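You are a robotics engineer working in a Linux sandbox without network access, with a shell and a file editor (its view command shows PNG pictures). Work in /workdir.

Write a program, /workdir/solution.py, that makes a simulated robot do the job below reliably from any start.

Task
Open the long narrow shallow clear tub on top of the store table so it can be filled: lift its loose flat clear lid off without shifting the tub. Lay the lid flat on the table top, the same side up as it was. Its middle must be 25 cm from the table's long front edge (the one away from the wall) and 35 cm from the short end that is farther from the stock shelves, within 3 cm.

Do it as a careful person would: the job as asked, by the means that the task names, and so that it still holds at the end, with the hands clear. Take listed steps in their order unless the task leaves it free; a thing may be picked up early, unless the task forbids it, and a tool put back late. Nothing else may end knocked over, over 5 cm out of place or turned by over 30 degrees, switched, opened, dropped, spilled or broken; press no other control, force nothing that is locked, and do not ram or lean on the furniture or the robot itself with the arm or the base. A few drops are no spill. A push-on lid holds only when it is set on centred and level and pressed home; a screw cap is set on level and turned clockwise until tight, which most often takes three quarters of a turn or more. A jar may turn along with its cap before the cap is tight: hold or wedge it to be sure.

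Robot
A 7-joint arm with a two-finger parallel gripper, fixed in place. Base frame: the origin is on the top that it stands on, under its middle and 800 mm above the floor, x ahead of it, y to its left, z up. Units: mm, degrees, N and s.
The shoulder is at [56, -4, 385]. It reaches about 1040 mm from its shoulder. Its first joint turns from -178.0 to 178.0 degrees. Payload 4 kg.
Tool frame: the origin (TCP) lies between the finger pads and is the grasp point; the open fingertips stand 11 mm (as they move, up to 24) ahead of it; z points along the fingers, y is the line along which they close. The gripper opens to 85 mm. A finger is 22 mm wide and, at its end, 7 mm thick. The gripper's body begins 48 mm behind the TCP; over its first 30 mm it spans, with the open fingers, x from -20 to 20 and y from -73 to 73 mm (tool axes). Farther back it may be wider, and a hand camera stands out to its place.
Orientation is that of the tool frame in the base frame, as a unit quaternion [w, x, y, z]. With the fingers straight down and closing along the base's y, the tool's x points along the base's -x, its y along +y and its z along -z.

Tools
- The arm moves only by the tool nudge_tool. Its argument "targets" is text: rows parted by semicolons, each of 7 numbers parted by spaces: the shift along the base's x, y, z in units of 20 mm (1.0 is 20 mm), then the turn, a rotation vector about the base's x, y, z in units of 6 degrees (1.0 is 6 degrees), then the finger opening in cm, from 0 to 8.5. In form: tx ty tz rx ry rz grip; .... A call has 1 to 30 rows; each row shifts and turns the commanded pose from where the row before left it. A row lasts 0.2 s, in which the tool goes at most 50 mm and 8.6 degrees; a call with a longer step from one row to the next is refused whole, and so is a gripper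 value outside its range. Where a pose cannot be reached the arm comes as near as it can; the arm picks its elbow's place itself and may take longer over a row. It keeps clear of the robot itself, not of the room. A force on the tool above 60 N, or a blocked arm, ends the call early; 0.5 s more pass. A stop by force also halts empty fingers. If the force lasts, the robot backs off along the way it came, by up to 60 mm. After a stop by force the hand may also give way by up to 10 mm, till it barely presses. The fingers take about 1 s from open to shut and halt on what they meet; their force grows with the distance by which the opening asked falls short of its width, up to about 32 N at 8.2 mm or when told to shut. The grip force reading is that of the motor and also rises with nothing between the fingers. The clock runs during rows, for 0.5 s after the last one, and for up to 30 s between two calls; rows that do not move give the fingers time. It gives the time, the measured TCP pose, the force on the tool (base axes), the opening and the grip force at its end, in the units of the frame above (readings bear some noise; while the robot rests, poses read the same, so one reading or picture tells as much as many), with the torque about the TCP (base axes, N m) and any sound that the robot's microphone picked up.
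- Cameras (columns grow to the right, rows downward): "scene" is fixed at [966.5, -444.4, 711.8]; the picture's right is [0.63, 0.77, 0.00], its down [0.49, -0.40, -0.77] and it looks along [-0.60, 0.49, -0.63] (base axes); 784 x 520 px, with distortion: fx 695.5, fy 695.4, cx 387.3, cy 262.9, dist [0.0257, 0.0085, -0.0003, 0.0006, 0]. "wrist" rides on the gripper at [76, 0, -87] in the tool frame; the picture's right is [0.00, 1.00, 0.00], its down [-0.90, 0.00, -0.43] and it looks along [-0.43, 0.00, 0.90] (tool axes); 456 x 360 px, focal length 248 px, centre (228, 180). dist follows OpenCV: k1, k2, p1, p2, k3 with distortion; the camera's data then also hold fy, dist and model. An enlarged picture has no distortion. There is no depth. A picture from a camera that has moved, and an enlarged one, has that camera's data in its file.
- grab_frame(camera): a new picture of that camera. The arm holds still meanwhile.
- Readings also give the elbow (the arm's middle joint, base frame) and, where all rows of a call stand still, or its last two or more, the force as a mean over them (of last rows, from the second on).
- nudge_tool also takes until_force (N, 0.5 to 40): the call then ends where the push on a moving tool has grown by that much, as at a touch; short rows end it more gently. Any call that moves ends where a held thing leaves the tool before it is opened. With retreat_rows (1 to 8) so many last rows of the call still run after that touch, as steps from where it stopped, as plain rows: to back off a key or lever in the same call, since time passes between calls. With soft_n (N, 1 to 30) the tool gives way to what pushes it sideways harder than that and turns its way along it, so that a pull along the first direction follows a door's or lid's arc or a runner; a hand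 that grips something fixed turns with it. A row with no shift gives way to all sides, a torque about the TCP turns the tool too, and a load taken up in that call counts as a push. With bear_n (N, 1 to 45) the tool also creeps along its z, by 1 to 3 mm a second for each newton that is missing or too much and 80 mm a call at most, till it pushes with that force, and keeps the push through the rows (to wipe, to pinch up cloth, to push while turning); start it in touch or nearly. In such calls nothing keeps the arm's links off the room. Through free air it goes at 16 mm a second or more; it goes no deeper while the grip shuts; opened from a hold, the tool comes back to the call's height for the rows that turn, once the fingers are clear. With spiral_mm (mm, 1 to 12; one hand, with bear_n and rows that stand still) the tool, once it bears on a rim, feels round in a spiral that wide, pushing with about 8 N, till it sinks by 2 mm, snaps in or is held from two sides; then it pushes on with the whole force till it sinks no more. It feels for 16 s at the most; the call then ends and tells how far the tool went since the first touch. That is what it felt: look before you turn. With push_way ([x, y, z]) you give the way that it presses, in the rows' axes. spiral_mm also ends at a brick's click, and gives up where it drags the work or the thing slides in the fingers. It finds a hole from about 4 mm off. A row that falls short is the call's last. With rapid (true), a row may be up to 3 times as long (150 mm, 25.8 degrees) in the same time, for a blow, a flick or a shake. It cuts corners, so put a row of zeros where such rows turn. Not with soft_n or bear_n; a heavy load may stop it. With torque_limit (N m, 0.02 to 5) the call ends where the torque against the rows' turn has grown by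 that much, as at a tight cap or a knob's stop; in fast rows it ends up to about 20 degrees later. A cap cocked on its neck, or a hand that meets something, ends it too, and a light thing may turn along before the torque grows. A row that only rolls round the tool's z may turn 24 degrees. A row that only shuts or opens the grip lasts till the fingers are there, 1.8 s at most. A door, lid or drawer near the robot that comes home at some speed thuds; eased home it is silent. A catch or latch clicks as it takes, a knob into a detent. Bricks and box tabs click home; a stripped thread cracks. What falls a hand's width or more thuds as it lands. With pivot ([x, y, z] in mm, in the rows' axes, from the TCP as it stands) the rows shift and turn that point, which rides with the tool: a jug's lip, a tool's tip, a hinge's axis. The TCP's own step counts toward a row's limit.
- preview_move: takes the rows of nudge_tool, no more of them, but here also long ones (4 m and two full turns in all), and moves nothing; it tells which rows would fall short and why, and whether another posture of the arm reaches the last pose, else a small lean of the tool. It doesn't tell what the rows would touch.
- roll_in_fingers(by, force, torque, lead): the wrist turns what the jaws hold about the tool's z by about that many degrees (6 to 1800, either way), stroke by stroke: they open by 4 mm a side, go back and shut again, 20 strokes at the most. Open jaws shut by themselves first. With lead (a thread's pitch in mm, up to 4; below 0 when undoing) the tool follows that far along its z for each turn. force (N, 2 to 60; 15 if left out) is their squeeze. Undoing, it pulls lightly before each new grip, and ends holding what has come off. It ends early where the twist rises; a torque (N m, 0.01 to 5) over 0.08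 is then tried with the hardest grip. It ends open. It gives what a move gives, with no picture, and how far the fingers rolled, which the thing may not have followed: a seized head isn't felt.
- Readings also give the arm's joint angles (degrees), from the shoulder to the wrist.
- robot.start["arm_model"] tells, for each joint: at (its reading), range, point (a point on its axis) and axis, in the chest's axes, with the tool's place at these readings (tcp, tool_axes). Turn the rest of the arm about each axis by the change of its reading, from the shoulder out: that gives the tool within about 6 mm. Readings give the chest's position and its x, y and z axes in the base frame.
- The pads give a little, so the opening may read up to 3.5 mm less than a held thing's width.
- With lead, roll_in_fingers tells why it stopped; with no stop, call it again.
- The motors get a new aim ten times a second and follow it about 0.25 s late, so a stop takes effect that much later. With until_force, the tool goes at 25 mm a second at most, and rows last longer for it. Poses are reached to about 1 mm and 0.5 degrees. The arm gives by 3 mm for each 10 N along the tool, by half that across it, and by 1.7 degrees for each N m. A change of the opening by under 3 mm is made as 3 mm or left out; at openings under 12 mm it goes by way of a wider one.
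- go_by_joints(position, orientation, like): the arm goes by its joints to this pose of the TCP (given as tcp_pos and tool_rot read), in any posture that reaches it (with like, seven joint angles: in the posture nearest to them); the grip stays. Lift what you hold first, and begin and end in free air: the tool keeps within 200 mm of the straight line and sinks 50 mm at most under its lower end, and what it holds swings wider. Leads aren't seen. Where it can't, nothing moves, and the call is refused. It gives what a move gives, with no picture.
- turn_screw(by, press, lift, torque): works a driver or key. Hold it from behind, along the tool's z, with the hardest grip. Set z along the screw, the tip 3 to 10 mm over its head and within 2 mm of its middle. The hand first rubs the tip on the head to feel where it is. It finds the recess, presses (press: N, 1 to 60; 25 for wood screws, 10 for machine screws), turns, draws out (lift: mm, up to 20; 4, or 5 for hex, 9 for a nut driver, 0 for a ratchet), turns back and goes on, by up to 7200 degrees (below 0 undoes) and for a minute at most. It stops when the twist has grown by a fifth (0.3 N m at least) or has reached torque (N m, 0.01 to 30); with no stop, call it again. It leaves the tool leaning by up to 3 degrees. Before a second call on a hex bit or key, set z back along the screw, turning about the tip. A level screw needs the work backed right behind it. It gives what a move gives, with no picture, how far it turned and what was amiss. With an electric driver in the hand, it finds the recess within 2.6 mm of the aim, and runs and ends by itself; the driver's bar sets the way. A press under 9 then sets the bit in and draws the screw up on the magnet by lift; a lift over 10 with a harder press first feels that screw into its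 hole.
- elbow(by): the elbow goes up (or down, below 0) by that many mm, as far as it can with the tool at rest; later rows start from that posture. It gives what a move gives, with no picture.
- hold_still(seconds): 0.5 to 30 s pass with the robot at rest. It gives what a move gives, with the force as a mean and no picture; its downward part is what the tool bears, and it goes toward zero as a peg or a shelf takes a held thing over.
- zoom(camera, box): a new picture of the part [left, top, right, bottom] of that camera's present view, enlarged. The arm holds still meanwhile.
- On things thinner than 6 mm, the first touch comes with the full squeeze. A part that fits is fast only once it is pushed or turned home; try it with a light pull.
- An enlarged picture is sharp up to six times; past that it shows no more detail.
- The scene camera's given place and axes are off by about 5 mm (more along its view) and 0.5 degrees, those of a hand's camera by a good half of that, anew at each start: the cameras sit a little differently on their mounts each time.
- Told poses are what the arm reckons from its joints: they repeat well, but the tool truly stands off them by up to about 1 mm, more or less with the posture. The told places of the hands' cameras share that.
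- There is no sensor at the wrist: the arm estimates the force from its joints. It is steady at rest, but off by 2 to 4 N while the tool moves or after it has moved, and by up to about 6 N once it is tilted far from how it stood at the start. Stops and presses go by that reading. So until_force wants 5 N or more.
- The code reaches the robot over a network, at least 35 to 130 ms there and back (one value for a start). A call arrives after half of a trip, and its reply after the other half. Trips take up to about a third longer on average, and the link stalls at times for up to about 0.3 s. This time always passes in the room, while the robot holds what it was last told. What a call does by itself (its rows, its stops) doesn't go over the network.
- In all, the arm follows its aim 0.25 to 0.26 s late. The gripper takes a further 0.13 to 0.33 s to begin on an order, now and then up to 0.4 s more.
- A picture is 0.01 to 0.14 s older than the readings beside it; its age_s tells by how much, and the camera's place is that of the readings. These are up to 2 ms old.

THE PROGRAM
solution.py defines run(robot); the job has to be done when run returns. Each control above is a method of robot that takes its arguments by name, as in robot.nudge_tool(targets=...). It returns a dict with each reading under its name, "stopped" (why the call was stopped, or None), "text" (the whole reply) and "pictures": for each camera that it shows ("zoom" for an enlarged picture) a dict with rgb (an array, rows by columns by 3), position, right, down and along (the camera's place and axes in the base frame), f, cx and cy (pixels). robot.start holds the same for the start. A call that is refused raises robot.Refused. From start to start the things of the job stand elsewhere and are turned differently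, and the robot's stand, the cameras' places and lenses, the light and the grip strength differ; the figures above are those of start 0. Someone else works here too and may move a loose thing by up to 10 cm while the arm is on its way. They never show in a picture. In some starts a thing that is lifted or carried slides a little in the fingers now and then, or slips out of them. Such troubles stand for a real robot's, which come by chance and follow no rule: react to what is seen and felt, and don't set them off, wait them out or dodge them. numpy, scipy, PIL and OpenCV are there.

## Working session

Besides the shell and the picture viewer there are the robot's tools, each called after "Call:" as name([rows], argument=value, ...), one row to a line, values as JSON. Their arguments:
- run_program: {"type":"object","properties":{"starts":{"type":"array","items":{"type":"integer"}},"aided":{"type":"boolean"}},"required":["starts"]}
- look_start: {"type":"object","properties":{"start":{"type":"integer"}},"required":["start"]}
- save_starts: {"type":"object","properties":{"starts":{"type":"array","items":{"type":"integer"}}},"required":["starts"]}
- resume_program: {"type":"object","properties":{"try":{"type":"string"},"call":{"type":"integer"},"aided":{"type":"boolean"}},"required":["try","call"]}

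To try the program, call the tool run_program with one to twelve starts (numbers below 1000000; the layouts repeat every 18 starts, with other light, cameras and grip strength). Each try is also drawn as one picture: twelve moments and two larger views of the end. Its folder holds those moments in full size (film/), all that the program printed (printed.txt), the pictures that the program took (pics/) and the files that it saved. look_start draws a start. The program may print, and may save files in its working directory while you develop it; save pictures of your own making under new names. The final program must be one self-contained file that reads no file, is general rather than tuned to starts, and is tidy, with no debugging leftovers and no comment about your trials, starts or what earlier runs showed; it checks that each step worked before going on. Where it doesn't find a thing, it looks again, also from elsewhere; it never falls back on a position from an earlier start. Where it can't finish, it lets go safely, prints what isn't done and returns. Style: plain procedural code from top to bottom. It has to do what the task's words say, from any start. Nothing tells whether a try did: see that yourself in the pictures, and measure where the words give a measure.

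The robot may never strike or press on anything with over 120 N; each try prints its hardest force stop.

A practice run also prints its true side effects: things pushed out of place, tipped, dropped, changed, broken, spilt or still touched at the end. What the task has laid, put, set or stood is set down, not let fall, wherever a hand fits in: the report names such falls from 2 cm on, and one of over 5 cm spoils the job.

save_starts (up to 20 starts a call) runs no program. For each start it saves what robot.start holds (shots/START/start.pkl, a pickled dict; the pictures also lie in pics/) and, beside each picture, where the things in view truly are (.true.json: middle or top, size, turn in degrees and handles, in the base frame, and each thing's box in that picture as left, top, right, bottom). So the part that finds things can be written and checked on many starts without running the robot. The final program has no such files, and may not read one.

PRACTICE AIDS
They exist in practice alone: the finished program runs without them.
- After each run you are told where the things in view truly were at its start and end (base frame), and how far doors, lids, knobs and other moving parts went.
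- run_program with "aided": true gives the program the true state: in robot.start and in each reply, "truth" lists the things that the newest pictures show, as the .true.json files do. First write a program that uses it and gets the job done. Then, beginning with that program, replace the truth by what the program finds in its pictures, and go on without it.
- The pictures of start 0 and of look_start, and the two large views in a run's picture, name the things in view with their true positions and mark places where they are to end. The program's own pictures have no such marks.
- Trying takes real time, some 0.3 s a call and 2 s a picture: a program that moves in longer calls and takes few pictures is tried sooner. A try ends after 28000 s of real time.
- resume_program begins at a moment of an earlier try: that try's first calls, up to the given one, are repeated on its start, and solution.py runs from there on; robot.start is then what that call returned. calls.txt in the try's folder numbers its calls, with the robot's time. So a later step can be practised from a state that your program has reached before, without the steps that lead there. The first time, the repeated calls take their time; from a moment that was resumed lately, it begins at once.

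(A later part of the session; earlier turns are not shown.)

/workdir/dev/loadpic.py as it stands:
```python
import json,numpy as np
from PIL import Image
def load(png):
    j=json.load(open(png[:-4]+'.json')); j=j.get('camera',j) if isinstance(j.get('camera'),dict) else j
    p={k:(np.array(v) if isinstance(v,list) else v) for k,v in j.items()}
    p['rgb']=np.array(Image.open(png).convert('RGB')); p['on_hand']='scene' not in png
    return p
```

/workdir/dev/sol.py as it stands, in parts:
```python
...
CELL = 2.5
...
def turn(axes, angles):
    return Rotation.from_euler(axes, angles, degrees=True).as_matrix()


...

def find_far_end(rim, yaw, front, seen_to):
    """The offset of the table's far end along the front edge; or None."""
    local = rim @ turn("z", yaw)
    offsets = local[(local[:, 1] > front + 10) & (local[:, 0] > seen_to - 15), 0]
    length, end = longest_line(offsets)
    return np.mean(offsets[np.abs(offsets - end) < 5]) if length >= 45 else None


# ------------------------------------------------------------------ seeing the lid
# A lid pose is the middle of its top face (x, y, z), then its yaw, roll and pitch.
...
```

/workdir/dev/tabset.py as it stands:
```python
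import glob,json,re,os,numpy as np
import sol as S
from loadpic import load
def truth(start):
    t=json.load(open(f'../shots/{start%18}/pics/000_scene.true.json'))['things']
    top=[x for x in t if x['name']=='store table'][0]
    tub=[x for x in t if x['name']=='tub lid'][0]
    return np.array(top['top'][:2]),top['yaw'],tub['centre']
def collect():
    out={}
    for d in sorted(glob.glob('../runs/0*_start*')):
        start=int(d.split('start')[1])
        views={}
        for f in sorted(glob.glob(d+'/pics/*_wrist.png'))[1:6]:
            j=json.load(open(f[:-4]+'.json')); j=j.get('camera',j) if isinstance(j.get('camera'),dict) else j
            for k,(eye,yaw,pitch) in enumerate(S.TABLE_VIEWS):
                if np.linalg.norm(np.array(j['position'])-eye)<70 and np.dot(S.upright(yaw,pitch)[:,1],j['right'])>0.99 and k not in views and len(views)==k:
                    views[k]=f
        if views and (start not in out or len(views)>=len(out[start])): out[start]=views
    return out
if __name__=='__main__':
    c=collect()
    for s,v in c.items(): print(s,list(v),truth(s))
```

View /tmp/m.png

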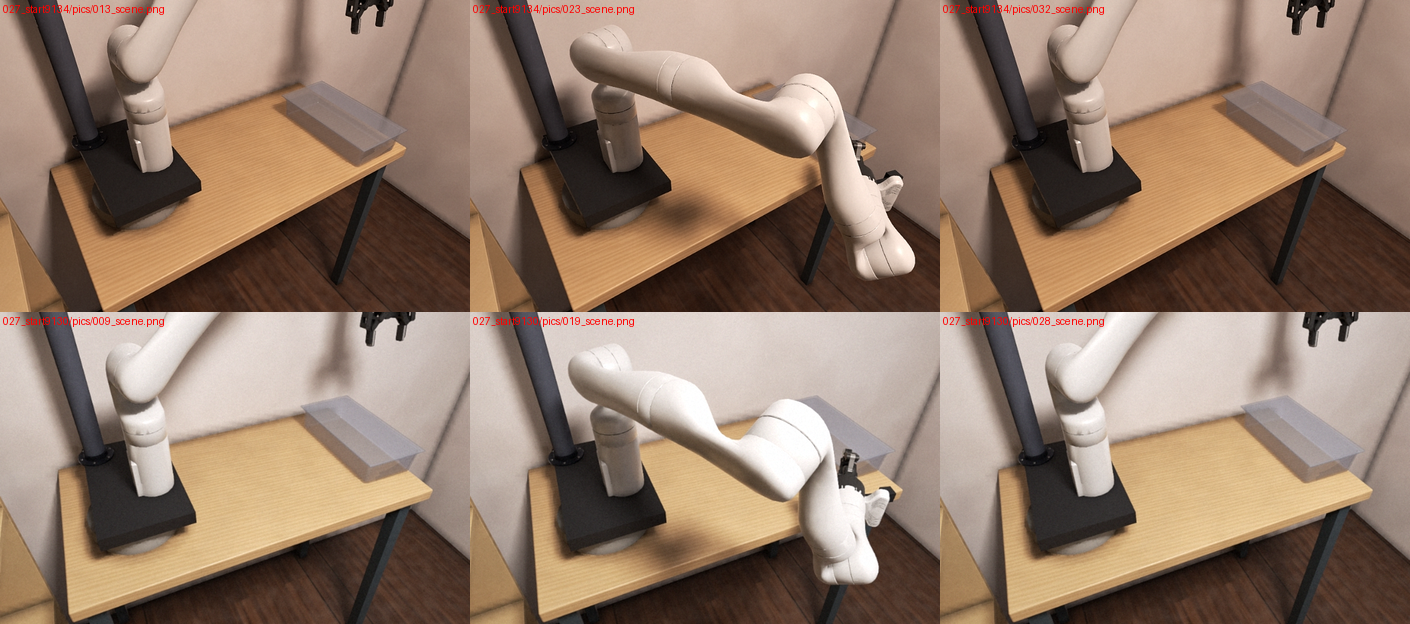

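```bash
cd /workdir/dev && python3 - <<'E'
s=open('sol.py').read()
a=s.index('def find_far_end'); b=s.index('# ------------------------------------------------------------------ seeing the lid')
s=s[:a]+'''def find_far_end(rim, yaw, front, seen_to):
    """The offset of the table's far end, the first line across the front edge where that stops; or None."""
    local = rim @ turn("z", yaw)
    offsets = local[(local[:, 1] > front + 10) & (local[:, 0] > seen_to - 15), 0]
    lines = offsets[CELL * np.sum(np.abs(offsets[:, None] - offsets) < 3, 1) >= 45]
    return np.mean(lines[lines < lines.min() + 6]) if len(lines) else None


'''+s[b:]
open('sol.py','w').write(s)
E
python3 t_table2.py plain bright dark blur noise cool warm; cat fault_drop.py; sed -n 1,60p wrap.py
```

```text
plain 108 need more views 0 fails [] mean [ 4.3 -3.2  0.1] min [ -1.5 -10.   -0.4] max [11.2  2.6  0.8] views [76 32] [[1016.    11.2   -9.5    0.3    1. ]]
bright 26 need more views 0 fails [(5405, None)] mean [ 3.2 -2.7  0.1] min [-1.5 -7.5 -0.4] max [7.8 2.7 0.6] views [18  8] []
dark 27 need more views 0 fails [] mean [ 3.3 -2.7  0.1] min [-1.5 -7.5 -0.3] max [7.7 2.7 0.6] views [18  9] []
blur 27 need more views 0 fails [] mean [ 3.3 -2.8  0.1] min [-1.4 -7.5 -0.3] max [7.7 2.8 0.7] views [18  9] []
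noise 27 need more views 0 fails [] mean [ 3.2 -2.7  0.1] min [-1.5 -7.5 -0.3] max [7.8 2.6 0.6] views [19  8] []
cool 26 need more views 0 fails [(9134, None)] mean [ 3.6 -3.   0.1] min [-1.5 -7.5 -0.4] max [8.8 2.5 0.6] views [16 10] []
warm 27 need more views 0 fails [] mean [ 4.  -2.8  0.1] min [-1.4 -7.5 -0.6] max [11.7  2.6  0.6] views [27] []

import os
def fault(s,name,k):
    f=caller('lay_lid')
    if f is None or name!='nudge_tool' or s.state.get('dropped'): return None
    if f.f_locals.get('speed')!=14: return None
    frac=FRAC[int(os.getcwd().split('start')[-1].split('/')[0])%len(FRAC)] if 'start' in os.getcwd() else FRAC[int(abs(s.start['tcp_pos'][2]*10))%len(FRAC)]
    rows=k['targets'].split(';')
    rr=np.array([[float(v) for v in r.split()] for r in rows])
    arm=f.f_locals['arm']
    total=np.linalg.norm((f.f_locals['over']-tcp(arm))[:2]) if 'total' not in s.state else s.state['total']
    s.state['total']=total
    done=s.state.get('done',0)
    cum=done+np.cumsum(np.linalg.norm(rr[:,:2],axis=1))*20
    if cum[-1]<frac*total:
        s.state['done']=cum[-1]; return None
    n=max(1,int(np.argmax(cum>=frac*total)))
    s.state['dropped']=True
    print('INJECT drop at',frac,os.getcwd())
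    s.r.nudge_tool(targets=';'.join(rows[:n]))
    z=tool_axes(arm)[:,2]*-1.2
    x=np.cross(UP,tool_axes(arm)[:,2])*1.3
    s.r.nudge_tool(targets=';'.join(['0 0 0 0 0 0 8.5']*3+['%.2f %.2f 0.2 %.2f %.2f 0 8.5'%(z[0]*.5,z[1]*.5,x[0],x[1])]*4+['0 0 0 0 0 0 8.5']*3))
    s.r.nudge_tool(targets=';'.join(['%.2f %.2f 0 0 0 0 8.5'%(z[0],z[1])]*2+['0 0 0 %.2f %.2f 0 8.5'%(-x[0],-x[1])]*4))
    return s.r.nudge_tool(targets='0 0 0 0 0 0 0')
FRAC=[0.4,0.5,0.45,0.48,0.42,0.38]

# ---------------- development wrapper
import pickle, builtins, sys, time
def print(*a,**k):
    with open('log.txt','a') as f: builtins.print(*a,file=f)
_run=run
class Proxy:
    def __init__(s,robot):
        s.r=robot; s.start=robot.start; s.Refused=robot.Refused; s.T={}; s.D=[]; s.n=0; s.last=robot.start; s.state={}
        s.note('start',robot.start)
    def note(s,name,r):
        for t in r.get('truth') or []: s.T[t['name']]=t
        l=s.T.get('tub lid'); b=s.T.get('clear tub')
        f=sys._getframe(1); names=[]
        while f:
            if f.f_code.co_name not in ('call','note','shift','move','reach','run','open_tub','<module>','__init__') and f.f_code.co_filename==_run.__code__.co_filename: names.append(f.f_code.co_name)
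            f=f.f_back
        o='  #%d %s %s lid %s tub %s'%(s.n,name,'<'.join(names[:2]),l and (l['centre'],l['yaw'],l['tilt']),b and (b['centre'][:2],b['yaw']))
        if 'tcp_pos' in r:
            s.last=r; o+=' t %.0f p %s F %s w %.1f J %s %s'%(r['clock'],r['tcp_pos'],r['contact_force'],r['gripper_width'],[int(j) for j in r['joint angles']],'STOP '+r['stopped'] if r['stopped'] else '')
        print(o)
        if name in('grab_frame','zoom'):
            k,p=list(r['pictures'].items())[0]
            s.D.append(dict(tag=names[1] if len(names)>1 else '',cam=k,pic=p,truth=dict(s.T),n=s.n))
            pickle.dump(s.D,open('data.pkl','wb'))
    def __getattr__(s,name):
        def call(**k):
            s.n+=1
            r=fault(s,name,k)
            if r is None: r=getattr(s.r,name)(**k)
            s.note(name,r); return r
        return call
def caller(name):
    f=sys._getframe(1)
    while f:
        if f.f_code.co_name==name: return f
        f=f.f_back
def fault(s,name,k): return None
def run(robot): _run(Proxy(robot))
```

```bash
cd /workdir/dev && sed -i 's/^FRAC=.*/FRAC=[0.15,0.5,0.45,0.8,0.42,0.38,0.6,0.3,0.95]/' fault_drop.py && cat sol.py wrap.py fault_drop.py > ../solution.py
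```

```text
(no output)
```

Call:
run_program(starts=[0,1,2,3,4,5,6,7,8,10,13,15], aided=true)

```text
start 0: the program ran to its end; ended at 163 s after 69 calls; force stops 0; side effects: none; picture: runs/028_start0/film.png
truly, at the start (base frame, mm): tub lid middle [650.0, 26.0, 78.0], turned 180.0 degrees; store table top [300.0, -52.0, 0.0], turned 0.0 degrees
truly, at the end (base frame, mm): tub lid middle [422.0, 0.0, 3.0], turned 180.0 degrees; store table top [300.0, -52.0, 0.0], turned 0.0 degrees; clear tub middle [650.0, 26.0, 38.0], turned 180.0 degrees

start 1: the program ran to its end; ended at 135 s after 56 calls; force stops 0; side effects: none; picture: runs/028_start1/film.png
truly, at the start (base frame, mm): tub lid middle [650.0, -75.0, 78.0], turned 180.0 degrees; store table top [300.0, -52.0, 0.0], turned 0.0 degrees; clear tub middle [650.0, -75.0, 38.0], turned 180.0 degrees
truly, at the end (base frame, mm): tub lid middle [424.0, -1.0, 3.0], turned -179.0 degrees; store table top [300.0, -52.0, 0.0], turned 0.0 degrees; clear tub middle [650.0, -75.0, 38.0], turned -180.0 degrees

start 2: the program ran to its end; ended at 143 s after 55 calls; force stops 0; side effects: none; picture: runs/028_start2/film.png
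truly, at the start (base frame, mm): tub lid middle [650.0, 5.0, 78.0], turned 180.0 degrees; store table top [300.0, -2.0, 0.0], turned 0.0 degrees; clear tub middle [650.0, 5.0, 38.0], turned 180.0 degrees
truly, at the end (base frame, mm): tub lid middle [429.0, 47.0, 3.0], turned -179.0 degrees; store table top [300.0, -2.0, 0.0], turned 0.0 degrees; clear tub middle [650.0, 5.0, 38.0], turned 180.0 degrees

start 3: the program ran to its end; ended at 117 s after 48 calls; force stops 0; side effects: none; picture: runs/028_start3/film.png
truly, at the start (base frame, mm): tub lid middle [628.0, 0.0, 78.0], turned 180.0 degrees; store table top [250.0, -52.0, 0.0], turned 0.0 degrees; clear tub middle [628.0, 0.0, 38.0], turned 180.0 degrees
truly, at the end (base frame, mm): tub lid middle [373.0, -2.0, 3.0], turned 180.0 degrees; store table top [250.0, -52.0, 0.0], turned 0.0 degrees; clear tub middle [628.0, 0.0, 38.0], turned 180.0 degrees

start 4: the program ran to its end; ended at 110 s after 47 calls; force stops 0; side effects: none; picture: runs/028_start4/film.png
truly, at the start (base frame, mm): tub lid middle [694.0, 50.0, 78.0], turned 180.0 degrees; store table top [300.0, -2.0, 0.0], turned 0.0 degrees
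truly, at the end (base frame, mm): tub lid middle [426.0, 47.0, 3.0], turned 180.0 degrees; store table top [300.0, -2.0, 0.0], turned 0.0 degrees; clear tub middle [694.0, 50.0, 38.0], turned 180.0 degrees

start 5: the program ran to its end; ended at 163 s after 71 calls; force stops 0; side effects: none; picture: runs/028_start5/film.png
truly, at the start (base frame, mm): tub lid middle [650.0, -108.0, 78.0], turned 180.0 degrees; store table top [300.0, -52.0, 0.0], turned 0.0 degrees; clear tub middle [650.0, -108.0, 38.0], turned 180.0 degrees
truly, at the end (base frame, mm): tub lid middle [424.0, -3.0, 3.0], turned -179.0 degrees; store table top [300.0, -52.0, 0.0], turned 0.0 degrees; clear tub middle [650.0, -108.0, 38.0], turned 180.0 degrees

start 6: the program ran to its end; ended at 108 s after 45 calls; force stops 0; side effects: none; picture: runs/028_start6/film.png
truly, at the start (base frame, mm): tub lid middle [650.0, 99.0, 78.0], turned 180.0 degrees; store table top [300.0, -2.0, 0.0], turned 0.0 degrees; clear tub middle [650.0, 99.0, 38.0], turned 180.0 degrees
truly, at the end (base frame, mm): tub lid middle [428.0, 48.0, 3.0], turned -180.0 degrees; store table top [300.0, -2.0, 0.0], turned 0.0 degrees; clear tub middle [650.0, 99.0, 38.0], turned 180.0 degrees

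start 7: the program ran to its end; ended at 168 s after 71 calls; force stops 0; side effects: none; picture: runs/028_start7/film.png
truly, at the start (base frame, mm): tub lid middle [600.0, 91.0, 78.0], turned 180.0 degrees; store table top [250.0, -2.0, 0.0], turned 0.0 degrees; clear tub middle [600.0, 91.0, 38.0], turned 180.0 degrees
truly, at the end (base frame, mm): tub lid middle [371.0, 48.0, 3.0], turned -180.0 degrees; store table top [250.0, -2.0, 0.0], turned 0.0 degrees; clear tub middle [600.0, 91.0, 38.0], turned 180.0 degrees

start 8: the program ran to its end; ended at 113 s after 49 calls; force stops 0; side effects: none; picture: runs/028_start8/film.png
truly, at the start (base frame, mm): tub lid middle [650.0, -72.0, 78.0], turned 180.0 degrees; store table top [300.0, -52.0, 0.0], turned 0.0 degrees; clear tub middle [650.0, -72.0, 38.0], turned 180.0 degrees
truly, at the end (base frame, mm): tub lid middle [424.0, -5.0, 3.0], turned 180.0 degrees; store table top [300.0, -52.0, 0.0], turned 0.0 degrees; clear tub middle [650.0, -72.0, 38.0], turned 180.0 degrees

start 10: the program ran to its end; ended at 109 s after 48 calls; force stops 0; side effects: none; picture: runs/028_start10/film.png
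truly, at the start (base frame, mm): tub lid middle [691.0, 0.0, 78.0], turned 180.0 degrees; store table top [300.0, -52.0, 0.0], turned 0.0 degrees; clear tub middle [691.0, 0.0, 38.0], turned 180.0 degrees
truly, at the end (base frame, mm): tub lid middle [424.0, -3.0, 3.0], turned -179.0 degrees; store table top [300.0, -52.0, 0.0], turned 0.0 degrees; clear tub middle [691.0, 0.0, 38.0], turned -180.0 degrees

start 13: the program ran to its end; ended at 147 s after 56 calls; force stops 0; side effects: none; picture: runs/028_start13/film.png
truly, at the start (base frame, mm): tub lid middle [650.0, 171.0, 78.0], turned 180.0 degrees; store table top [300.0, 48.0, 0.0], turned 0.0 degrees; clear tub middle [650.0, 171.0, 38.0], turned 180.0 degrees
truly, at the end (base frame, mm): tub lid middle [425.0, 93.0, 3.0], turned 179.0 degrees; store table top [300.0, 48.0, 0.0], turned 0.0 degrees; clear tub middle [650.0, 171.0, 38.0], turned 180.0 degrees

start 15: the program ran to its end; ended at 124 s after 49 calls; force stops 0; side effects: none; picture: runs/028_start15/film.png
truly, at the start (base frame, mm): tub lid middle [711.0, 100.0, 78.0], turned 180.0 degrees; store table top [300.0, 48.0, 0.0], turned 0.0 degrees; clear tub middle [711.0, 100.0, 38.0], turned 180.0 degrees
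truly, at the end (base frame, mm): tub lid middle [427.0, 93.0, 3.0], turned 180.0 degrees; store table top [300.0, 48.0, 0.0], turned 0.0 degrees; clear tub middle [711.0, 100.0, 38.0], turned 180.0 degrees
```

```bash
cd /workdir && cp dev/sol.py solution.py; for d in runs/028_*; do echo "== $d"; grep -v '^  #' $d/log.txt | cut -c1-90; done
```

```text
== runs/028_start0
The lid's place is at [423.  -0.].
The lid is on the tub at [647.  28.], turned by 0 degrees.
INJECT drop at 0.15 /workdir/runs/028_start0
The lid slipped out of the fingers.
The lid is on the tub at [618. -24.], turned by 0 degrees.
The lid is lying at [ 420. -131.], turned by 0 degrees.
The lid is lying at [420.   1.], turned by 0 degrees.
Done: the lid lies flat, 3 mm from its place.
== runs/028_start1
The lid's place is at [424.   0.].
The lid is on the tub at [651. -72.], turned by 0 degrees.
INJECT drop at 0.5 /workdir/runs/028_start1
The lid slipped out of the fingers.
The lid is leaning at [ 479. -173.], turned by 0 degrees.
The lid is lying at [ 476. -174.], turned by 0 degrees.
The lid is lying at [424.  -0.], turned by 1 degrees.
Done: the lid lies flat, 1 mm from its place.
== runs/028_start10
The lid's place is at [427.  -4.].
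The lid is on the tub at [696.   1.], turned by 0 degrees.
INJECT drop at 0.5 /workdir/runs/028_start10
The lid is lying at [ 456. -106.], turned by 0 degrees.
The lid is lying at [428.  -4.], turned by 1 degrees.
Done: the lid lies flat, 1 mm from its place.
== runs/028_start13
The lid's place is at [423.  95.].
The lid is on the tub at [650. 172.], turned by 0 degrees.
INJECT drop at 0.42 /workdir/runs/028_start13
The lid slipped out of the fingers.
The lid is leaning at [489.  34.], turned by 1 degrees.
The lid is lying at [476.  33.], turned by 1 degrees.
The lid is lying at [424.  94.], turned by -1 degrees.
Done: the lid lies flat, 2 mm from its place.
== runs/028_start15
The lid's place is at [425.  93.].
The lid is on the tub at [713.  97.], turned by 0 degrees.
INJECT drop at 0.6 /workdir/runs/028_start15
The lid is lying at [434. -43.], turned by -2 degrees.
The lid is lying at [428.  89.], turned by 0 degrees.
Done: the lid lies flat, 4 mm from its place.
== runs/028_start2
The lid's place is at [429.  41.].
The lid is on the tub at [654.   0.], turned by 0 degrees.
INJECT drop at 0.45 /workdir/runs/028_start2
The lid slipped out of the fingers.
The lid is leaning at [486. -95.], turned by 1 degrees.
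The lid is lying at [480. -97.], turned by 0 degrees.
The lid is lying at [432.  41.], turned by 1 degrees.
Done: the lid lies flat, 2 mm from its place.
== runs/028_start3
The lid's place is at [377.  -0.].
The lid is on the tub at [633.   2.], turned by 0 degrees.
INJECT drop at 0.8 /workdir/runs/028_start3
The lid is lying at [ 394. -131.], turned by -3 degrees.
The lid is lying at [378.  -0.], turned by 0 degrees.
Done: the lid lies flat, 0 mm from its place.
== runs/028_start4
The lid's place is at [425.  47.].
The lid is on the tub at [696.  49.], turned by 0 degrees.
INJECT drop at 0.42 /workdir/runs/028_start4
The lid slipped out of the fingers.
The lid is lying at [519. -70.], turned by 1 degrees.
The lid is lying at [428.  45.], turned by 0 degrees.
Done: the lid lies flat, 3 mm from its place.
== runs/028_start5
The lid's place is at [423.  -3.].
The lid is on the tub at [ 652. -109.], turned by 0 degrees.
INJECT drop at 0.38 /workdir/runs/028_start5
The lid slipped out of the fingers.
The lid is on the tub at [ 578. -140.], turned by 1 degrees.
The lid is lying at [ 427. -132.], turned by 1 degrees.
The lid is lying at [427.  -4.], turned by 1 degrees.
Done: the lid lies flat, 4 mm from its place.
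== runs/028_start6
The lid's place is at [424.  46.].
The lid is on the tub at [648.  99.], turned by 0 degrees.
INJECT drop at 0.6 /workdir/runs/028_start6
The lid slipped out of the fingers.
The lid is lying at [470. -68.], turned by -1 degrees.
The lid is lying at [425.  47.], turned by 0 degrees.
Done: the lid lies flat, 1 mm from its place.
== runs/028_start7
The lid's place is at [373.  48.].
The lid is on the tub at [600.  91.], turned by 0 degrees.
INJECT drop at 0.3 /workdir/runs/028_start7
The lid slipped out of the fingers.
The lid is on the tub at [531.  13.], turned by 0 degrees.
The lid is lying at [373. -87.], turned by 0 degrees.
The lid is lying at [371.  47.], turned by 0 degrees.
Done: the lid lies flat, 2 mm from its place.
== runs/028_start8
The lid's place is at [426.  -4.].
The lid is on the tub at [653. -72.], turned by 0 degrees.
INJECT drop at 0.95 /workdir/runs/028_start8
The lid is lying at [ 444. -128.], turned by -1 degrees.
The lid is lying at [427.  -5.], turned by 0 degrees.
Done: the lid lies flat, 2 mm from its place.
```

```bash
cd /workdir && grep -A9 -B1 INJECT runs/028_start10/log.txt | sed 's/ J \[[^]]*\]//' | cut -c1-220; grep -A7 INJECT runs/028_start8/log.txt | sed 's/ J \[[^]]*\]//' | cut -c1-220
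```

```text
  #25 nudge_tool lay_lid lid ([691.0, -35.0, 92.0], -180.0, 0) tub ([691.0, 0.0], 180.0) t 46 p [612.2, -199.6, 92.6] F [0.8, 1.2, -2.2] w 6.0 
INJECT drop at 0.5 /workdir/runs/028_start10
  #26 nudge_tool lay_lid lid ([517.0, -134.0, 56.0], 179.0, 17) tub ([691.0, 0.0], -180.0) t 58 p [420.0, -324.6, 109.0] F [1.1, 1.4, -1.4] w 6.4 
  #27 nudge_tool lay_lid lid ([386.0, -185.0, 56.0], 179.0, 17) tub ([691.0, 0.0], -180.0) t 61 p [287.8, -375.2, 108.9] F [2.5, 1.6, -1.8] w 6.4 
  #28 nudge_tool lay_lid lid ([448.0, -111.0, 48.0], 179.0, 14) tub ([691.0, 0.0], -180.0) t 64 p [348.4, -302.6, 93.4] F [2.0, 1.2, -1.4] w 6.4 
  #29 nudge_tool lay_lid lid ([451.0, -106.0, 14.0], -180.0, 5) tub ([691.0, 0.0], -180.0) t 67 p [348.1, -302.4, 25.0] F [1.1, 0.6, -1.5] w 6.0 
  #30 nudge_tool lay_lid lid ([452.0, -106.0, 3.0], -180.0, 0) tub ([691.0, 0.0], -180.0) t 69 p [348.6, -302.2, 3.8] F [1.1, 2.4, -1.2] w 6.0 
  #31 nudge_tool set_fingers<withdraw lid ([453.0, -106.0, 3.0], -180.0, 0) tub ([691.0, 0.0], -180.0) t 70 p [348.6, -302.1, 3.8] F [1.7, 2.2, -1.2] w 24.8 
  #32 nudge_tool withdraw lid ([453.0, -106.0, 3.0], -180.0, 0) tub ([691.0, 0.0], -180.0) t 73 p [304.1, -356.6, 3.6] F [0.6, 1.7, -0.7] w 24.8 
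  #33 nudge_tool withdraw lid ([453.0, -106.0, 3.0], -180.0, 0) tub ([691.0, 0.0], -180.0) t 75 p [304.0, -356.8, 280.2] F [1.1, 1.2, -2.1] w 24.8 
  #34 go_by_joints change_posture<aim_camera lid ([453.0, -106.0, 3.0], -180.0, 0) tub ([691.0, 0.0], -180.0) t 83 p [427.5, -167.0, 351.8] F [-0.4, 1.3, -0.4] w 24.8 
INJECT drop at 0.95 /workdir/runs/028_start8
  #28 nudge_tool lay_lid lid ([394.0, -200.0, 107.0], 178.0, 1) tub ([650.0, -72.0], 180.0) t 64 p [300.2, -374.5, 109.4] F [-0.9, -2.0, 0.8] w 6.0 
  #29 nudge_tool lay_lid lid ([442.0, -127.0, 93.0], 178.0, 0) tub ([650.0, -72.0], 180.0) t 67 p [348.5, -302.4, 94.5] F [-1.2, -2.4, 1.2] w 6.0 
  #30 nudge_tool lay_lid lid ([441.0, -127.0, 23.0], 178.0, 0) tub ([650.0, -72.0], 180.0) t 70 p [348.1, -302.7, 24.3] F [-1.3, -2.2, 1.0] w 6.0 
  #31 nudge_tool lay_lid lid ([441.0, -127.0, 4.0], 178.0, 0) tub ([650.0, -72.0], 180.0) t 72 p [348.5, -302.7, 3.3] F [-2.3, -3.1, 1.0] w 6.0 
  #32 nudge_tool set_fingers<withdraw lid ([441.0, -127.0, 3.0], 178.0, 0) tub ([650.0, -72.0], 180.0) t 73 p [348.5, -302.7, 3.3] F [-2.3, -3.1, 1.0] w 24.8 
  #33 nudge_tool withdraw lid ([441.0, -127.0, 3.0], 178.0, 0) tub ([650.0, -72.0], 180.0) t 76 p [304.2, -357.5, 3.5] F [-1.0, -2.1, 0.6] w 24.8 
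  #34 nudge_tool withdraw lid ([441.0, -127.0, 3.0], 178.0, 0) tub ([650.0, -72.0], 180.0) t 78 p [304.1, -357.5, 280.7] F [-1.1, -2.5, 2.1] w 24.8 
```

```bash
cd /workdir && cp dev/sol.py solution.py && python3 -m pyflakes solution.py 2>&1 | head; grep -n "truth\|open(\|pickle" solution.py; wc -l solution.py; awk 'length>120' solution.py
```

```text
python3.13: No module named pyflakes
617 solution.py
```

Call:
run_program(starts=[12006,12007,12008,12009,12010,12011,12012,12013,12014,12015,12016,12017])

```text
start 12006: the program ran to its end; ended at 101 s after 44 calls; force stops 0; side effects: none; picture: runs/029_start12006/film.png
truly, at the start (base frame, mm): tub lid middle [650.0, 26.0, 78.0], turned 180.0 degrees; store table top [300.0, -52.0, 0.0], turned 0.0 degrees; clear tub middle [650.0, 26.0, 38.0], turned 180.0 degrees
truly, at the end (base frame, mm): tub lid middle [424.0, -5.0, 3.0], turned -180.0 degrees; store table top [300.0, -52.0, 0.0], turned 0.0 degrees; clear tub middle [650.0, 26.0, 38.0], turned 180.0 degrees
The lid's place is at [426.  -5.].
The lid is on the tub at [652.  24.], turned by 0 degrees.
The lid is lying at [ 428. -141.], turned by 0 degrees.
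The lid is lying at [427.  -8.], turned by 0 degrees.
Done: the lid lies flat, 3 mm from its place.

start 12007: the program ran to its end; ended at 107 s after 46 calls; force stops 0; side effects: none; picture: runs/029_start12007/film.png
truly, at the start (base frame, mm): tub lid middle [650.0, -75.0, 78.0], turned 180.0 degrees; store table top [300.0, -52.0, 0.0], turned 0.0 degrees; clear tub middle [650.0, -75.0, 38.0], turned 180.0 degrees
truly, at the end (base frame, mm): tub lid middle [425.0, 2.0, 3.0], turned 180.0 degrees; store table top [300.0, -52.0, 0.0], turned 0.0 degrees; clear tub middle [650.0, -75.0, 38.0], turned 180.0 degrees
The lid's place is at [423.   2.].
The lid is on the tub at [654. -72.], turned by 0 degrees.
The lid is lying at [ 428. -130.], turned by 0 degrees.
The lid is lying at [429.   5.], turned by -1 degrees.
Done: the lid lies flat, 7 mm from its place.

start 12008: the program ran to its end; ended at 116 s after 46 calls; force stops 0; side effects: none; picture: runs/029_start12008/film.png
truly, at the start (base frame, mm): tub lid middle [650.0, 5.0, 78.0], turned 180.0 degrees; store table top [300.0, -2.0, 0.0], turned 0.0 degrees; clear tub middle [650.0, 5.0, 38.0], turned 180.0 degrees
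truly, at the end (base frame, mm): tub lid middle [424.0, 45.0, 3.0], turned -180.0 degrees; store table top [300.0, -2.0, 0.0], turned 0.0 degrees; clear tub middle [650.0, 5.0, 38.0], turned 180.0 degrees
The lid's place is at [425.  45.].
The lid is on the tub at [650.   5.], turned by 0 degrees.
The lid is lying at [423. -87.], turned by 0 degrees.
The lid is lying at [424.  43.], turned by 0 degrees.
Done: the lid lies flat, 2 mm from its place.

start 12009: the program ran to its end; ended at 109 s after 45 calls; force stops 0; side effects: none; picture: runs/029_start12009/film.png
truly, at the start (base frame, mm): tub lid middle [628.0, 0.0, 78.0], turned 180.0 degrees; store table top [250.0, -52.0, 0.0], turned 0.0 degrees; clear tub middle [628.0, 0.0, 38.0], turned 180.0 degrees
truly, at the end (base frame, mm): tub lid middle [375.0, -2.0, 3.0], turned 180.0 degrees; store table top [250.0, -52.0, 0.0], turned 0.0 degrees; clear tub middle [628.0, 0.0, 38.0], turned 180.0 degrees
The lid's place is at [375.  -2.].
The lid is on the tub at [630.  -1.], turned by 0 degrees.
The lid is lying at [ 374. -137.], turned by 0 degrees.
The lid is lying at [375.  -3.], turned by 0 degrees.
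Done: the lid lies flat, 0 mm from its place.

start 12010: the program ran to its end; ended at 112 s after 45 calls; force stops 0; side effects: none; picture: runs/029_start12010/film.png
truly, at the start (base frame, mm): tub lid middle [694.0, 50.0, 78.0], turned 180.0 degrees; store table top [300.0, -2.0, 0.0], turned 0.0 degrees; clear tub middle [694.0, 50.0, 38.0], turned 180.0 degrees
truly, at the end (base frame, mm): tub lid middle [416.0, 48.0, 3.0], turned 180.0 degrees; store table top [300.0, -2.0, 0.0], turned 0.0 degrees; clear tub middle [694.0, 50.0, 38.0], turned 180.0 degrees
The lid's place is at [418.  48.].
The lid is on the tub at [694.  52.], turned by 0 degrees.
The lid is lying at [419. -87.], turned by -2 degrees.
The lid is lying at [415.  49.], turned by 0 degrees.
Done: the lid lies flat, 3 mm from its place.

start 12011: the program ran to its end; ended at 105 s after 45 calls; force stops 0; side effects: none; picture: runs/029_start12011/film.png
truly, at the start (base frame, mm): tub lid middle [650.0, -108.0, 78.0], turned 180.0 degrees; store table top [300.0, -52.0, 0.0], turned 0.0 degrees; clear tub middle [650.0, -108.0, 38.0], turned 180.0 degrees
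truly, at the end (base frame, mm): tub lid middle [423.0, 0.0, 3.0], turned -180.0 degrees; store table top [300.0, -52.0, 0.0], turned 0.0 degrees; clear tub middle [650.0, -108.0, 38.0], turned 180.0 degrees
The lid's place is at [423.  -0.].
The lid is on the tub at [ 652. -106.], turned by 0 degrees.
The lid is lying at [ 422. -130.], turned by 2 degrees.
The lid is lying at [424.   2.], turned by 1 degrees.
Done: the lid lies flat, 2 mm from its place.

start 12012: the program ran to its end; ended at 104 s after 45 calls; force stops 0; side effects: none; picture: runs/029_start12012/film.png
truly, at the start (base frame, mm): tub lid middle [650.0, 99.0, 78.0], turned 180.0 degrees; store table top [300.0, -2.0, 0.0], turned 0.0 degrees; clear tub middle [650.0, 99.0, 38.0], turned 180.0 degrees
truly, at the end (base frame, mm): tub lid middle [422.0, 47.0, 3.0], turned 180.0 degrees; store table top [300.0, -2.0, 0.0], turned 0.0 degrees; clear tub middle [650.0, 99.0, 38.0], turned 180.0 degrees
The lid's place is at [422.  47.].
The lid is on the tub at [650.  99.], turned by 0 degrees.
The lid is lying at [421. -85.], turned by 0 degrees.
The lid is lying at [422.  47.], turned by 0 degrees.
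Done: the lid lies flat, 1 mm from its place.

start 12013: the program ran to its end; ended at 112 s after 45 calls; force stops 0; side effects: none; picture: runs/029_start12013/film.png
truly, at the start (base frame, mm): tub lid middle [600.0, 91.0, 78.0], turned 180.0 degrees; store table top [250.0, -2.0, 0.0], turned 0.0 degrees; clear tub middle [600.0, 91.0, 38.0], turned 180.0 degrees
truly, at the end (base frame, mm): tub lid middle [372.0, 48.0, 3.0], turned -180.0 degrees; store table top [250.0, -2.0, 0.0], turned 0.0 degrees; clear tub middle [600.0, 91.0, 38.0], turned 180.0 degrees
The lid's place is at [376.  47.].
The lid is on the tub at [604.  93.], turned by 0 degrees.
The lid is lying at [377. -88.], turned by 0 degrees.
The lid is lying at [377.  50.], turned by 0 degrees.
Done: the lid lies flat, 2 mm from its place.

start 12014: the program ran to its end; ended at 109 s after 46 calls; force stops 0; side effects: none; picture: runs/029_start12014/film.png
truly, at the start (base frame, mm): tub lid middle [650.0, -72.0, 78.0], turned 180.0 degrees; store table top [300.0, -52.0, 0.0], turned 0.0 degrees; clear tub middle [650.0, -72.0, 38.0], turned 180.0 degrees
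truly, at the end (base frame, mm): tub lid middle [431.0, -9.0, 3.0], turned 180.0 degrees; store table top [300.0, -52.0, 0.0], turned 0.0 degrees; clear tub middle [650.0, -72.0, 38.0], turned 180.0 degrees
The lid's place is at [430. -10.].
The lid is on the tub at [653. -80.], turned by 0 degrees.
The lid is lying at [ 431. -149.], turned by 1 degrees.
The lid is lying at [435. -18.], turned by 0 degrees.
Done: the lid lies flat, 10 mm from its place.

start 12015: the program ran to its end; ended at 111 s after 44 calls; force stops 0; side effects: none; picture: runs/029_start12015/film.png
truly, at the start (base frame, mm): tub lid middle [650.0, 34.0, 78.0], turned 180.0 degrees; store table top [300.0, -52.0, 0.0], turned 0.0 degrees; clear tub middle [650.0, 34.0, 38.0], turned 180.0 degrees
truly, at the end (base frame, mm): tub lid middle [427.0, -6.0, 3.0], turned -180.0 degrees; store table top [300.0, -52.0, 0.0], turned 0.0 degrees; clear tub middle [650.0, 34.0, 38.0], turned 180.0 degrees
The lid's place is at [427.  -7.].
The lid is on the tub at [650.  32.], turned by 0 degrees.
The lid is lying at [ 429. -144.], turned by 0 degrees.
The lid is lying at [428. -10.], turned by 0 degrees.
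Done: the lid lies flat, 3 mm from its place.

start 12016: the program ran to its end; ended at 112 s after 45 calls; force stops 0; side effects: none; picture: runs/029_start12016/film.png
truly, at the start (base frame, mm): tub lid middle [691.0, 0.0, 78.0], turned 180.0 degrees; store table top [300.0, -52.0, 0.0], turned 0.0 degrees; clear tub middle [691.0, 0.0, 38.0], turned 180.0 degrees
truly, at the end (base frame, mm): tub lid middle [421.0, -2.0, 3.0], turned 180.0 degrees; store table top [300.0, -52.0, 0.0], turned 0.0 degrees; clear tub middle [691.0, 0.0, 38.0], turned 180.0 degrees
The lid's place is at [423.  -1.].
The lid is on the tub at [692.   2.], turned by 0 degrees.
The lid is lying at [ 421. -132.], turned by 0 degrees.
The lid is lying at [421.  -1.], turned by 0 degrees.
Done: the lid lies flat, 3 mm from its place.

start 12017: the program ran to its end; ended at 110 s after 44 calls; force stops 0; side effects: none; picture: runs/029_start12017/film.png
truly, at the start (base frame, mm): tub lid middle [600.0, -17.0, 78.0], turned 180.0 degrees; store table top [250.0, -2.0, 0.0], turned 0.0 degrees; clear tub middle [600.0, -17.0, 38.0], turned 180.0 degrees
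truly, at the end (base frame, mm): tub lid middle [371.0, 44.0, 3.0], turned -180.0 degrees; store table top [250.0, -2.0, 0.0], turned 0.0 degrees; clear tub middle [600.0, -17.0, 38.0], turned 180.0 degrees
The lid's place is at [371.  43.].
The lid is on the tub at [599. -19.], turned by 0 degrees.
The lid is lying at [368. -91.], turned by 1 degrees.
The lid is lying at [370.  41.], turned by 1 degrees.
Done: the lid lies flat, 3 mm from its place.
```

Call:
run_program(starts=[12018,12019,12020,12021,12022,12023,180005,270001,360008,450011,540002,630003])

```text
start 12018: the program ran to its end; ended at 105 s after 45 calls; force stops 0; side effects: none; picture: runs/030_start12018/film.png
truly, at the start (base frame, mm): tub lid middle [635.0, 0.0, 78.0], turned 180.0 degrees; store table top [250.0, -52.0, 0.0], turned 0.0 degrees; clear tub middle [635.0, 0.0, 38.0], turned 180.0 degrees
truly, at the end (base frame, mm): tub lid middle [367.0, -2.0, 3.0], turned -180.0 degrees; store table top [250.0, -52.0, 0.0], turned 0.0 degrees; clear tub middle [635.0, 0.0, 38.0], turned 180.0 degrees
The lid's place is at [369.  -3.].
The lid is on the tub at [633.  -0.], turned by 0 degrees.
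The lid is lying at [ 364. -138.], turned by 0 degrees.
The lid is lying at [365.  -3.], turned by 0 degrees.
Done: the lid lies flat, 5 mm from its place.

start 12019: the program ran to its end; ended at 104 s after 45 calls; force stops 0; side effects: none; picture: runs/030_start12019/film.png
truly, at the start (base frame, mm): tub lid middle [650.0, 171.0, 78.0], turned 180.0 degrees; store table top [300.0, 48.0, 0.0], turned 0.0 degrees; clear tub middle [650.0, 171.0, 38.0], turned 180.0 degrees
truly, at the end (base frame, mm): tub lid middle [426.0, 97.0, 3.0], turned 180.0 degrees; store table top [300.0, 48.0, 0.0], turned 0.0 degrees; clear tub middle [650.0, 171.0, 38.0], turned 180.0 degrees
The lid's place is at [427.  97.].
The lid is on the tub at [653. 171.], turned by 0 degrees.
The lid is lying at [426. -34.], turned by 0 degrees.
The lid is lying at [429.  97.], turned by -1 degrees.
Done: the lid lies flat, 2 mm from its place.

start 12020: the program ran to its end; ended at 114 s after 45 calls; force stops 0; side effects: none; picture: runs/030_start12020/film.png
truly, at the start (base frame, mm): tub lid middle [650.0, 105.0, 78.0], turned 180.0 degrees; store table top [300.0, -2.0, 0.0], turned 0.0 degrees; clear tub middle [650.0, 105.0, 38.0], turned 180.0 degrees
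truly, at the end (base frame, mm): tub lid middle [425.0, 47.0, 3.0], turned -180.0 degrees; store table top [300.0, -2.0, 0.0], turned 0.0 degrees; clear tub middle [650.0, 105.0, 38.0], turned 180.0 degrees
The lid's place is at [427.  46.].
The lid is on the tub at [653. 105.], turned by 0 degrees.
The lid is lying at [430. -87.], turned by 0 degrees.
The lid is lying at [428.  46.], turned by 0 degrees.
Done: the lid lies flat, 2 mm from its place.

start 12021: the program ran to its end; ended at 108 s after 45 calls; force stops 0; side effects: none; picture: runs/030_start12021/film.png
truly, at the start (base frame, mm): tub lid middle [711.0, 100.0, 78.0], turned 180.0 degrees; store table top [300.0, 48.0, 0.0], turned 0.0 degrees
truly, at the end (base frame, mm): tub lid middle [424.0, 97.0, 3.0], turned -180.0 degrees; store table top [300.0, 48.0, 0.0], turned 0.0 degrees; clear tub middle [711.0, 100.0, 38.0], turned 180.0 degrees
The lid's place is at [425.  97.].
The lid is on the tub at [713. 102.], turned by 0 degrees.
The lid is lying at [426. -34.], turned by 0 degrees.
The lid is lying at [425.  99.], turned by 0 degrees.
Done: the lid lies flat, 1 mm from its place.

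start 12022: the program ran to its end; ended at 104 s after 45 calls; force stops 0; side effects: none; picture: runs/030_start12022/film.png
truly, at the start (base frame, mm): tub lid middle [650.0, 105.0, 78.0], turned 180.0 degrees; store table top [300.0, -2.0, 0.0], turned 0.0 degrees; clear tub middle [650.0, 105.0, 38.0], turned 180.0 degrees
truly, at the end (base frame, mm): tub lid middle [421.0, 47.0, 3.0], turned -180.0 degrees; store table top [300.0, -2.0, 0.0], turned 0.0 degrees; clear tub middle [650.0, 105.0, 38.0], turned 180.0 degrees
The lid's place is at [420.  47.].
The lid is on the tub at [648. 107.], turned by 0 degrees.
The lid is lying at [416. -84.], turned by 0 degrees.
The lid is lying at [418.  48.], turned by 0 degrees.
Done: the lid lies flat, 2 mm from its place.

start 12023: the program ran to its end; ended at 104 s after 44 calls; force stops 0; side effects: none; picture: runs/030_start12023/film.png
truly, at the start (base frame, mm): tub lid middle [711.0, 100.0, 78.0], turned 180.0 degrees; store table top [300.0, 48.0, 0.0], turned 0.0 degrees
truly, at the end (base frame, mm): tub lid middle [423.0, 100.0, 3.0], turned 180.0 degrees; store table top [300.0, 48.0, 0.0], turned 0.0 degrees; clear tub middle [711.0, 100.0, 38.0], turned -180.0 degrees
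The lid's place is at [422. 100.].
The lid is on the tub at [711. 104.], turned by 0 degrees.
The lid is lying at [423. -30.], turned by -1 degrees.
The lid is lying at [423. 105.], turned by 0 degrees.
Done: the lid lies flat, 5 mm from its place.

start 180005: the program ran to its end; ended at 106 s after 46 calls; force stops 0; side effects: none; picture: runs/030_start180005/film.png
truly, at the start (base frame, mm): tub lid middle [650.0, -108.0, 78.0], turned 180.0 degrees; store table top [300.0, -52.0, 0.0], turned 0.0 degrees; clear tub middle [650.0, -108.0, 38.0], turned 180.0 degrees
truly, at the end (base frame, mm): tub lid middle [426.0, -5.0, 3.0], turned -180.0 degrees; store table top [300.0, -52.0, 0.0], turned 0.0 degrees; clear tub middle [650.0, -108.0, 38.0], turned 180.0 degrees
The lid's place is at [424.  -4.].
The lid is on the tub at [ 647. -109.], turned by 0 degrees.
The lid is lying at [ 426. -140.], turned by 0 degrees.
The lid is lying at [423.  -6.], turned by 0 degrees.
Done: the lid lies flat, 2 mm from its place.

start 270001: the program ran to its end; ended at 106 s after 46 calls; force stops 0; side effects: none; picture: runs/030_start270001/film.png
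truly, at the start (base frame, mm): tub lid middle [650.0, -75.0, 78.0], turned 180.0 degrees; store table top [300.0, -52.0, 0.0], turned 0.0 degrees; clear tub middle [650.0, -75.0, 38.0], turned 180.0 degrees
truly, at the end (base frame, mm): tub lid middle [426.0, -3.0, 3.0], turned 180.0 degrees; store table top [300.0, -52.0, 0.0], turned 0.0 degrees; clear tub middle [650.0, -75.0, 38.0], turned 180.0 degrees
The lid's place is at [428.  -2.].
The lid is on the tub at [650. -74.], turned by 0 degrees.
The lid is lying at [ 427. -137.], turned by 0 degrees.
The lid is lying at [426.  -2.], turned by 0 degrees.
Done: the lid lies flat, 1 mm from its place.

start 360008: the program ran to its end; ended at 110 s after 46 calls; force stops 0; side effects: none; picture: runs/030_start360008/film.png
truly, at the start (base frame, mm): tub lid middle [650.0, -72.0, 78.0], turned 180.0 degrees; store table top [300.0, -52.0, 0.0], turned 0.0 degrees; clear tub middle [650.0, -72.0, 38.0], turned 180.0 degrees
truly, at the end (base frame, mm): tub lid middle [421.0, -5.0, 3.0], turned -180.0 degrees; store table top [300.0, -52.0, 0.0], turned 0.0 degrees; clear tub middle [650.0, -72.0, 38.0], turned 180.0 degrees
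The lid's place is at [422.  -4.].
The lid is on the tub at [647. -73.], turned by 0 degrees.
The lid is lying at [ 420. -138.], turned by 1 degrees.
The lid is lying at [418.  -7.], turned by 0 degrees.
Done: the lid lies flat, 5 mm from its place.

start 450011: the program ran to its end; ended at 102 s after 44 calls; force stops 0; side effects: none; picture: runs/030_start450011/film.png
truly, at the start (base frame, mm): tub lid middle [600.0, -17.0, 78.0], turned 180.0 degrees; store table top [250.0, -2.0, 0.0], turned 0.0 degrees; clear tub middle [600.0, -17.0, 38.0], turned 180.0 degrees
truly, at the end (base frame, mm): tub lid middle [369.0, 48.0, 3.0], turned -180.0 degrees; store table top [250.0, -2.0, 0.0], turned 0.0 degrees; clear tub middle [600.0, -17.0, 38.0], turned 180.0 degrees
The lid's place is at [370.  47.].
The lid is on the tub at [598. -18.], turned by 0 degrees.
The lid is lying at [367. -86.], turned by 0 degrees.
The lid is lying at [366.  47.], turned by 0 degrees.
Done: the lid lies flat, 4 mm from its place.

start 540002: the program ran to its end; ended at 105 s after 46 calls; force stops 0; side effects: none; picture: runs/030_start540002/film.png
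truly, at the start (base frame, mm): tub lid middle [650.0, 5.0, 78.0], turned 180.0 degrees; store table top [300.0, -2.0, 0.0], turned 0.0 degrees; clear tub middle [650.0, 5.0, 38.0], turned 180.0 degrees
truly, at the end (base frame, mm): tub lid middle [426.0, 45.0, 3.0], turned -180.0 degrees; store table top [300.0, -2.0, 0.0], turned 0.0 degrees; clear tub middle [650.0, 5.0, 38.0], turned 180.0 degrees
The lid's place is at [425.  45.].
The lid is on the tub at [654.   4.], turned by 0 degrees.
The lid is lying at [431. -91.], turned by 0 degrees.
The lid is lying at [430.  43.], turned by 0 degrees.
Done: the lid lies flat, 6 mm from its place.

start 630003: the program ran to its end; ended at 105 s after 45 calls; force stops 0; side effects: none; picture: runs/030_start630003/film.png
truly, at the start (base frame, mm): tub lid middle [628.0, 0.0, 78.0], turned 180.0 degrees; store table top [250.0, -52.0, 0.0], turned 0.0 degrees; clear tub middle [628.0, 0.0, 38.0], turned 180.0 degrees
truly, at the end (base frame, mm): tub lid middle [371.0, -2.0, 3.0], turned -180.0 degrees; store table top [250.0, -52.0, 0.0], turned 0.0 degrees; clear tub middle [628.0, 0.0, 38.0], turned 180.0 degrees
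The lid's place is at [374.  -2.].
The lid is on the tub at [633.   2.], turned by 0 degrees.
The lid is lying at [ 376. -134.], turned by 0 degrees.
The lid is lying at [375.  -1.], turned by 0 degrees.
Done: the lid lies flat, 2 mm from its place.
```

View /workdir/runs/029_start12014/film.png

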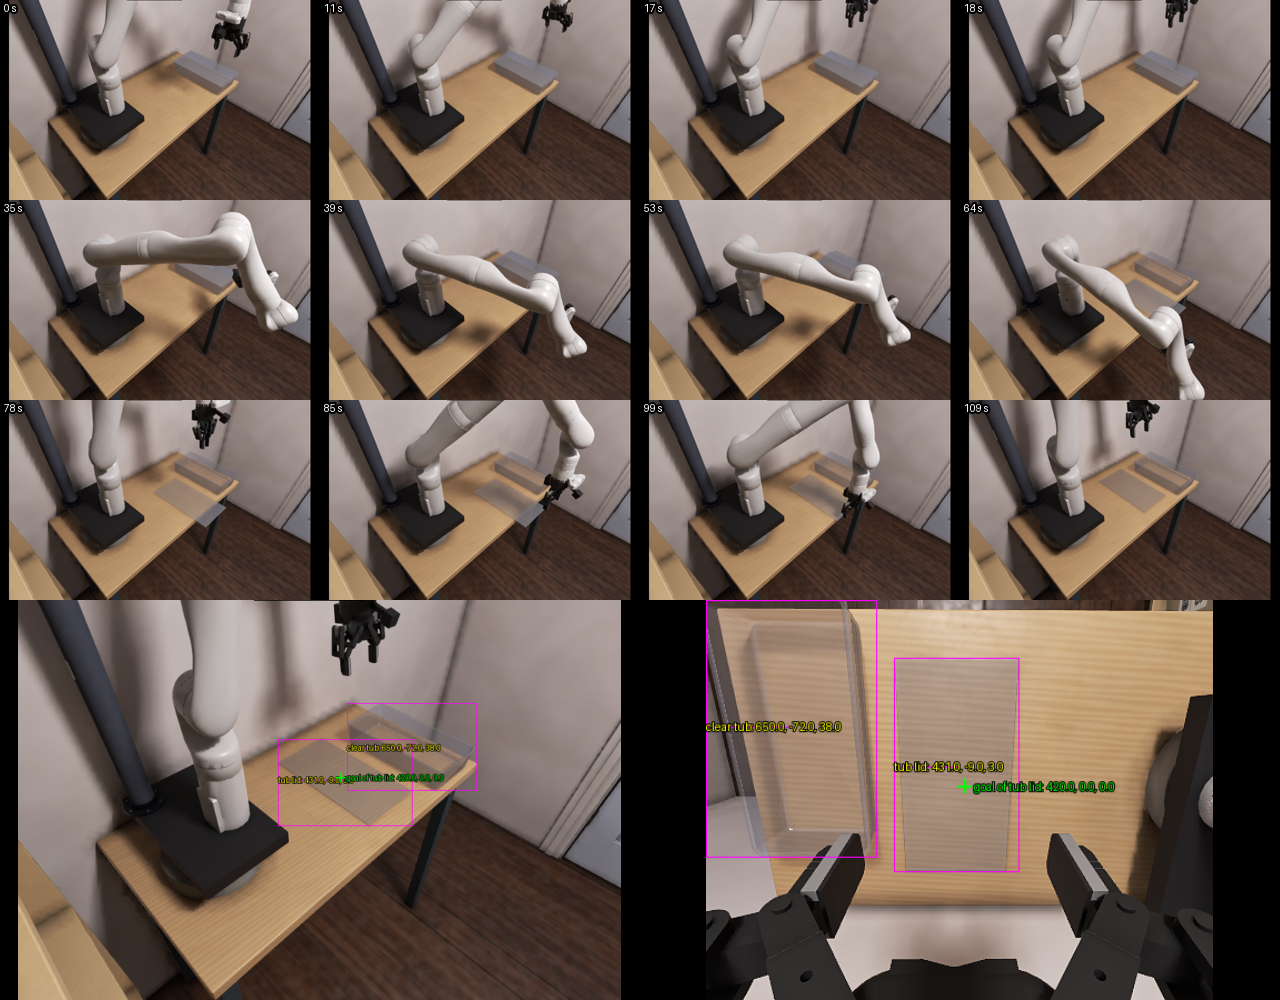

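```bash
cd /workdir && cmp solution.py runs/030_start630003/solution.py && cmp solution.py dev/sol.py && echo same
```

```text
same
```

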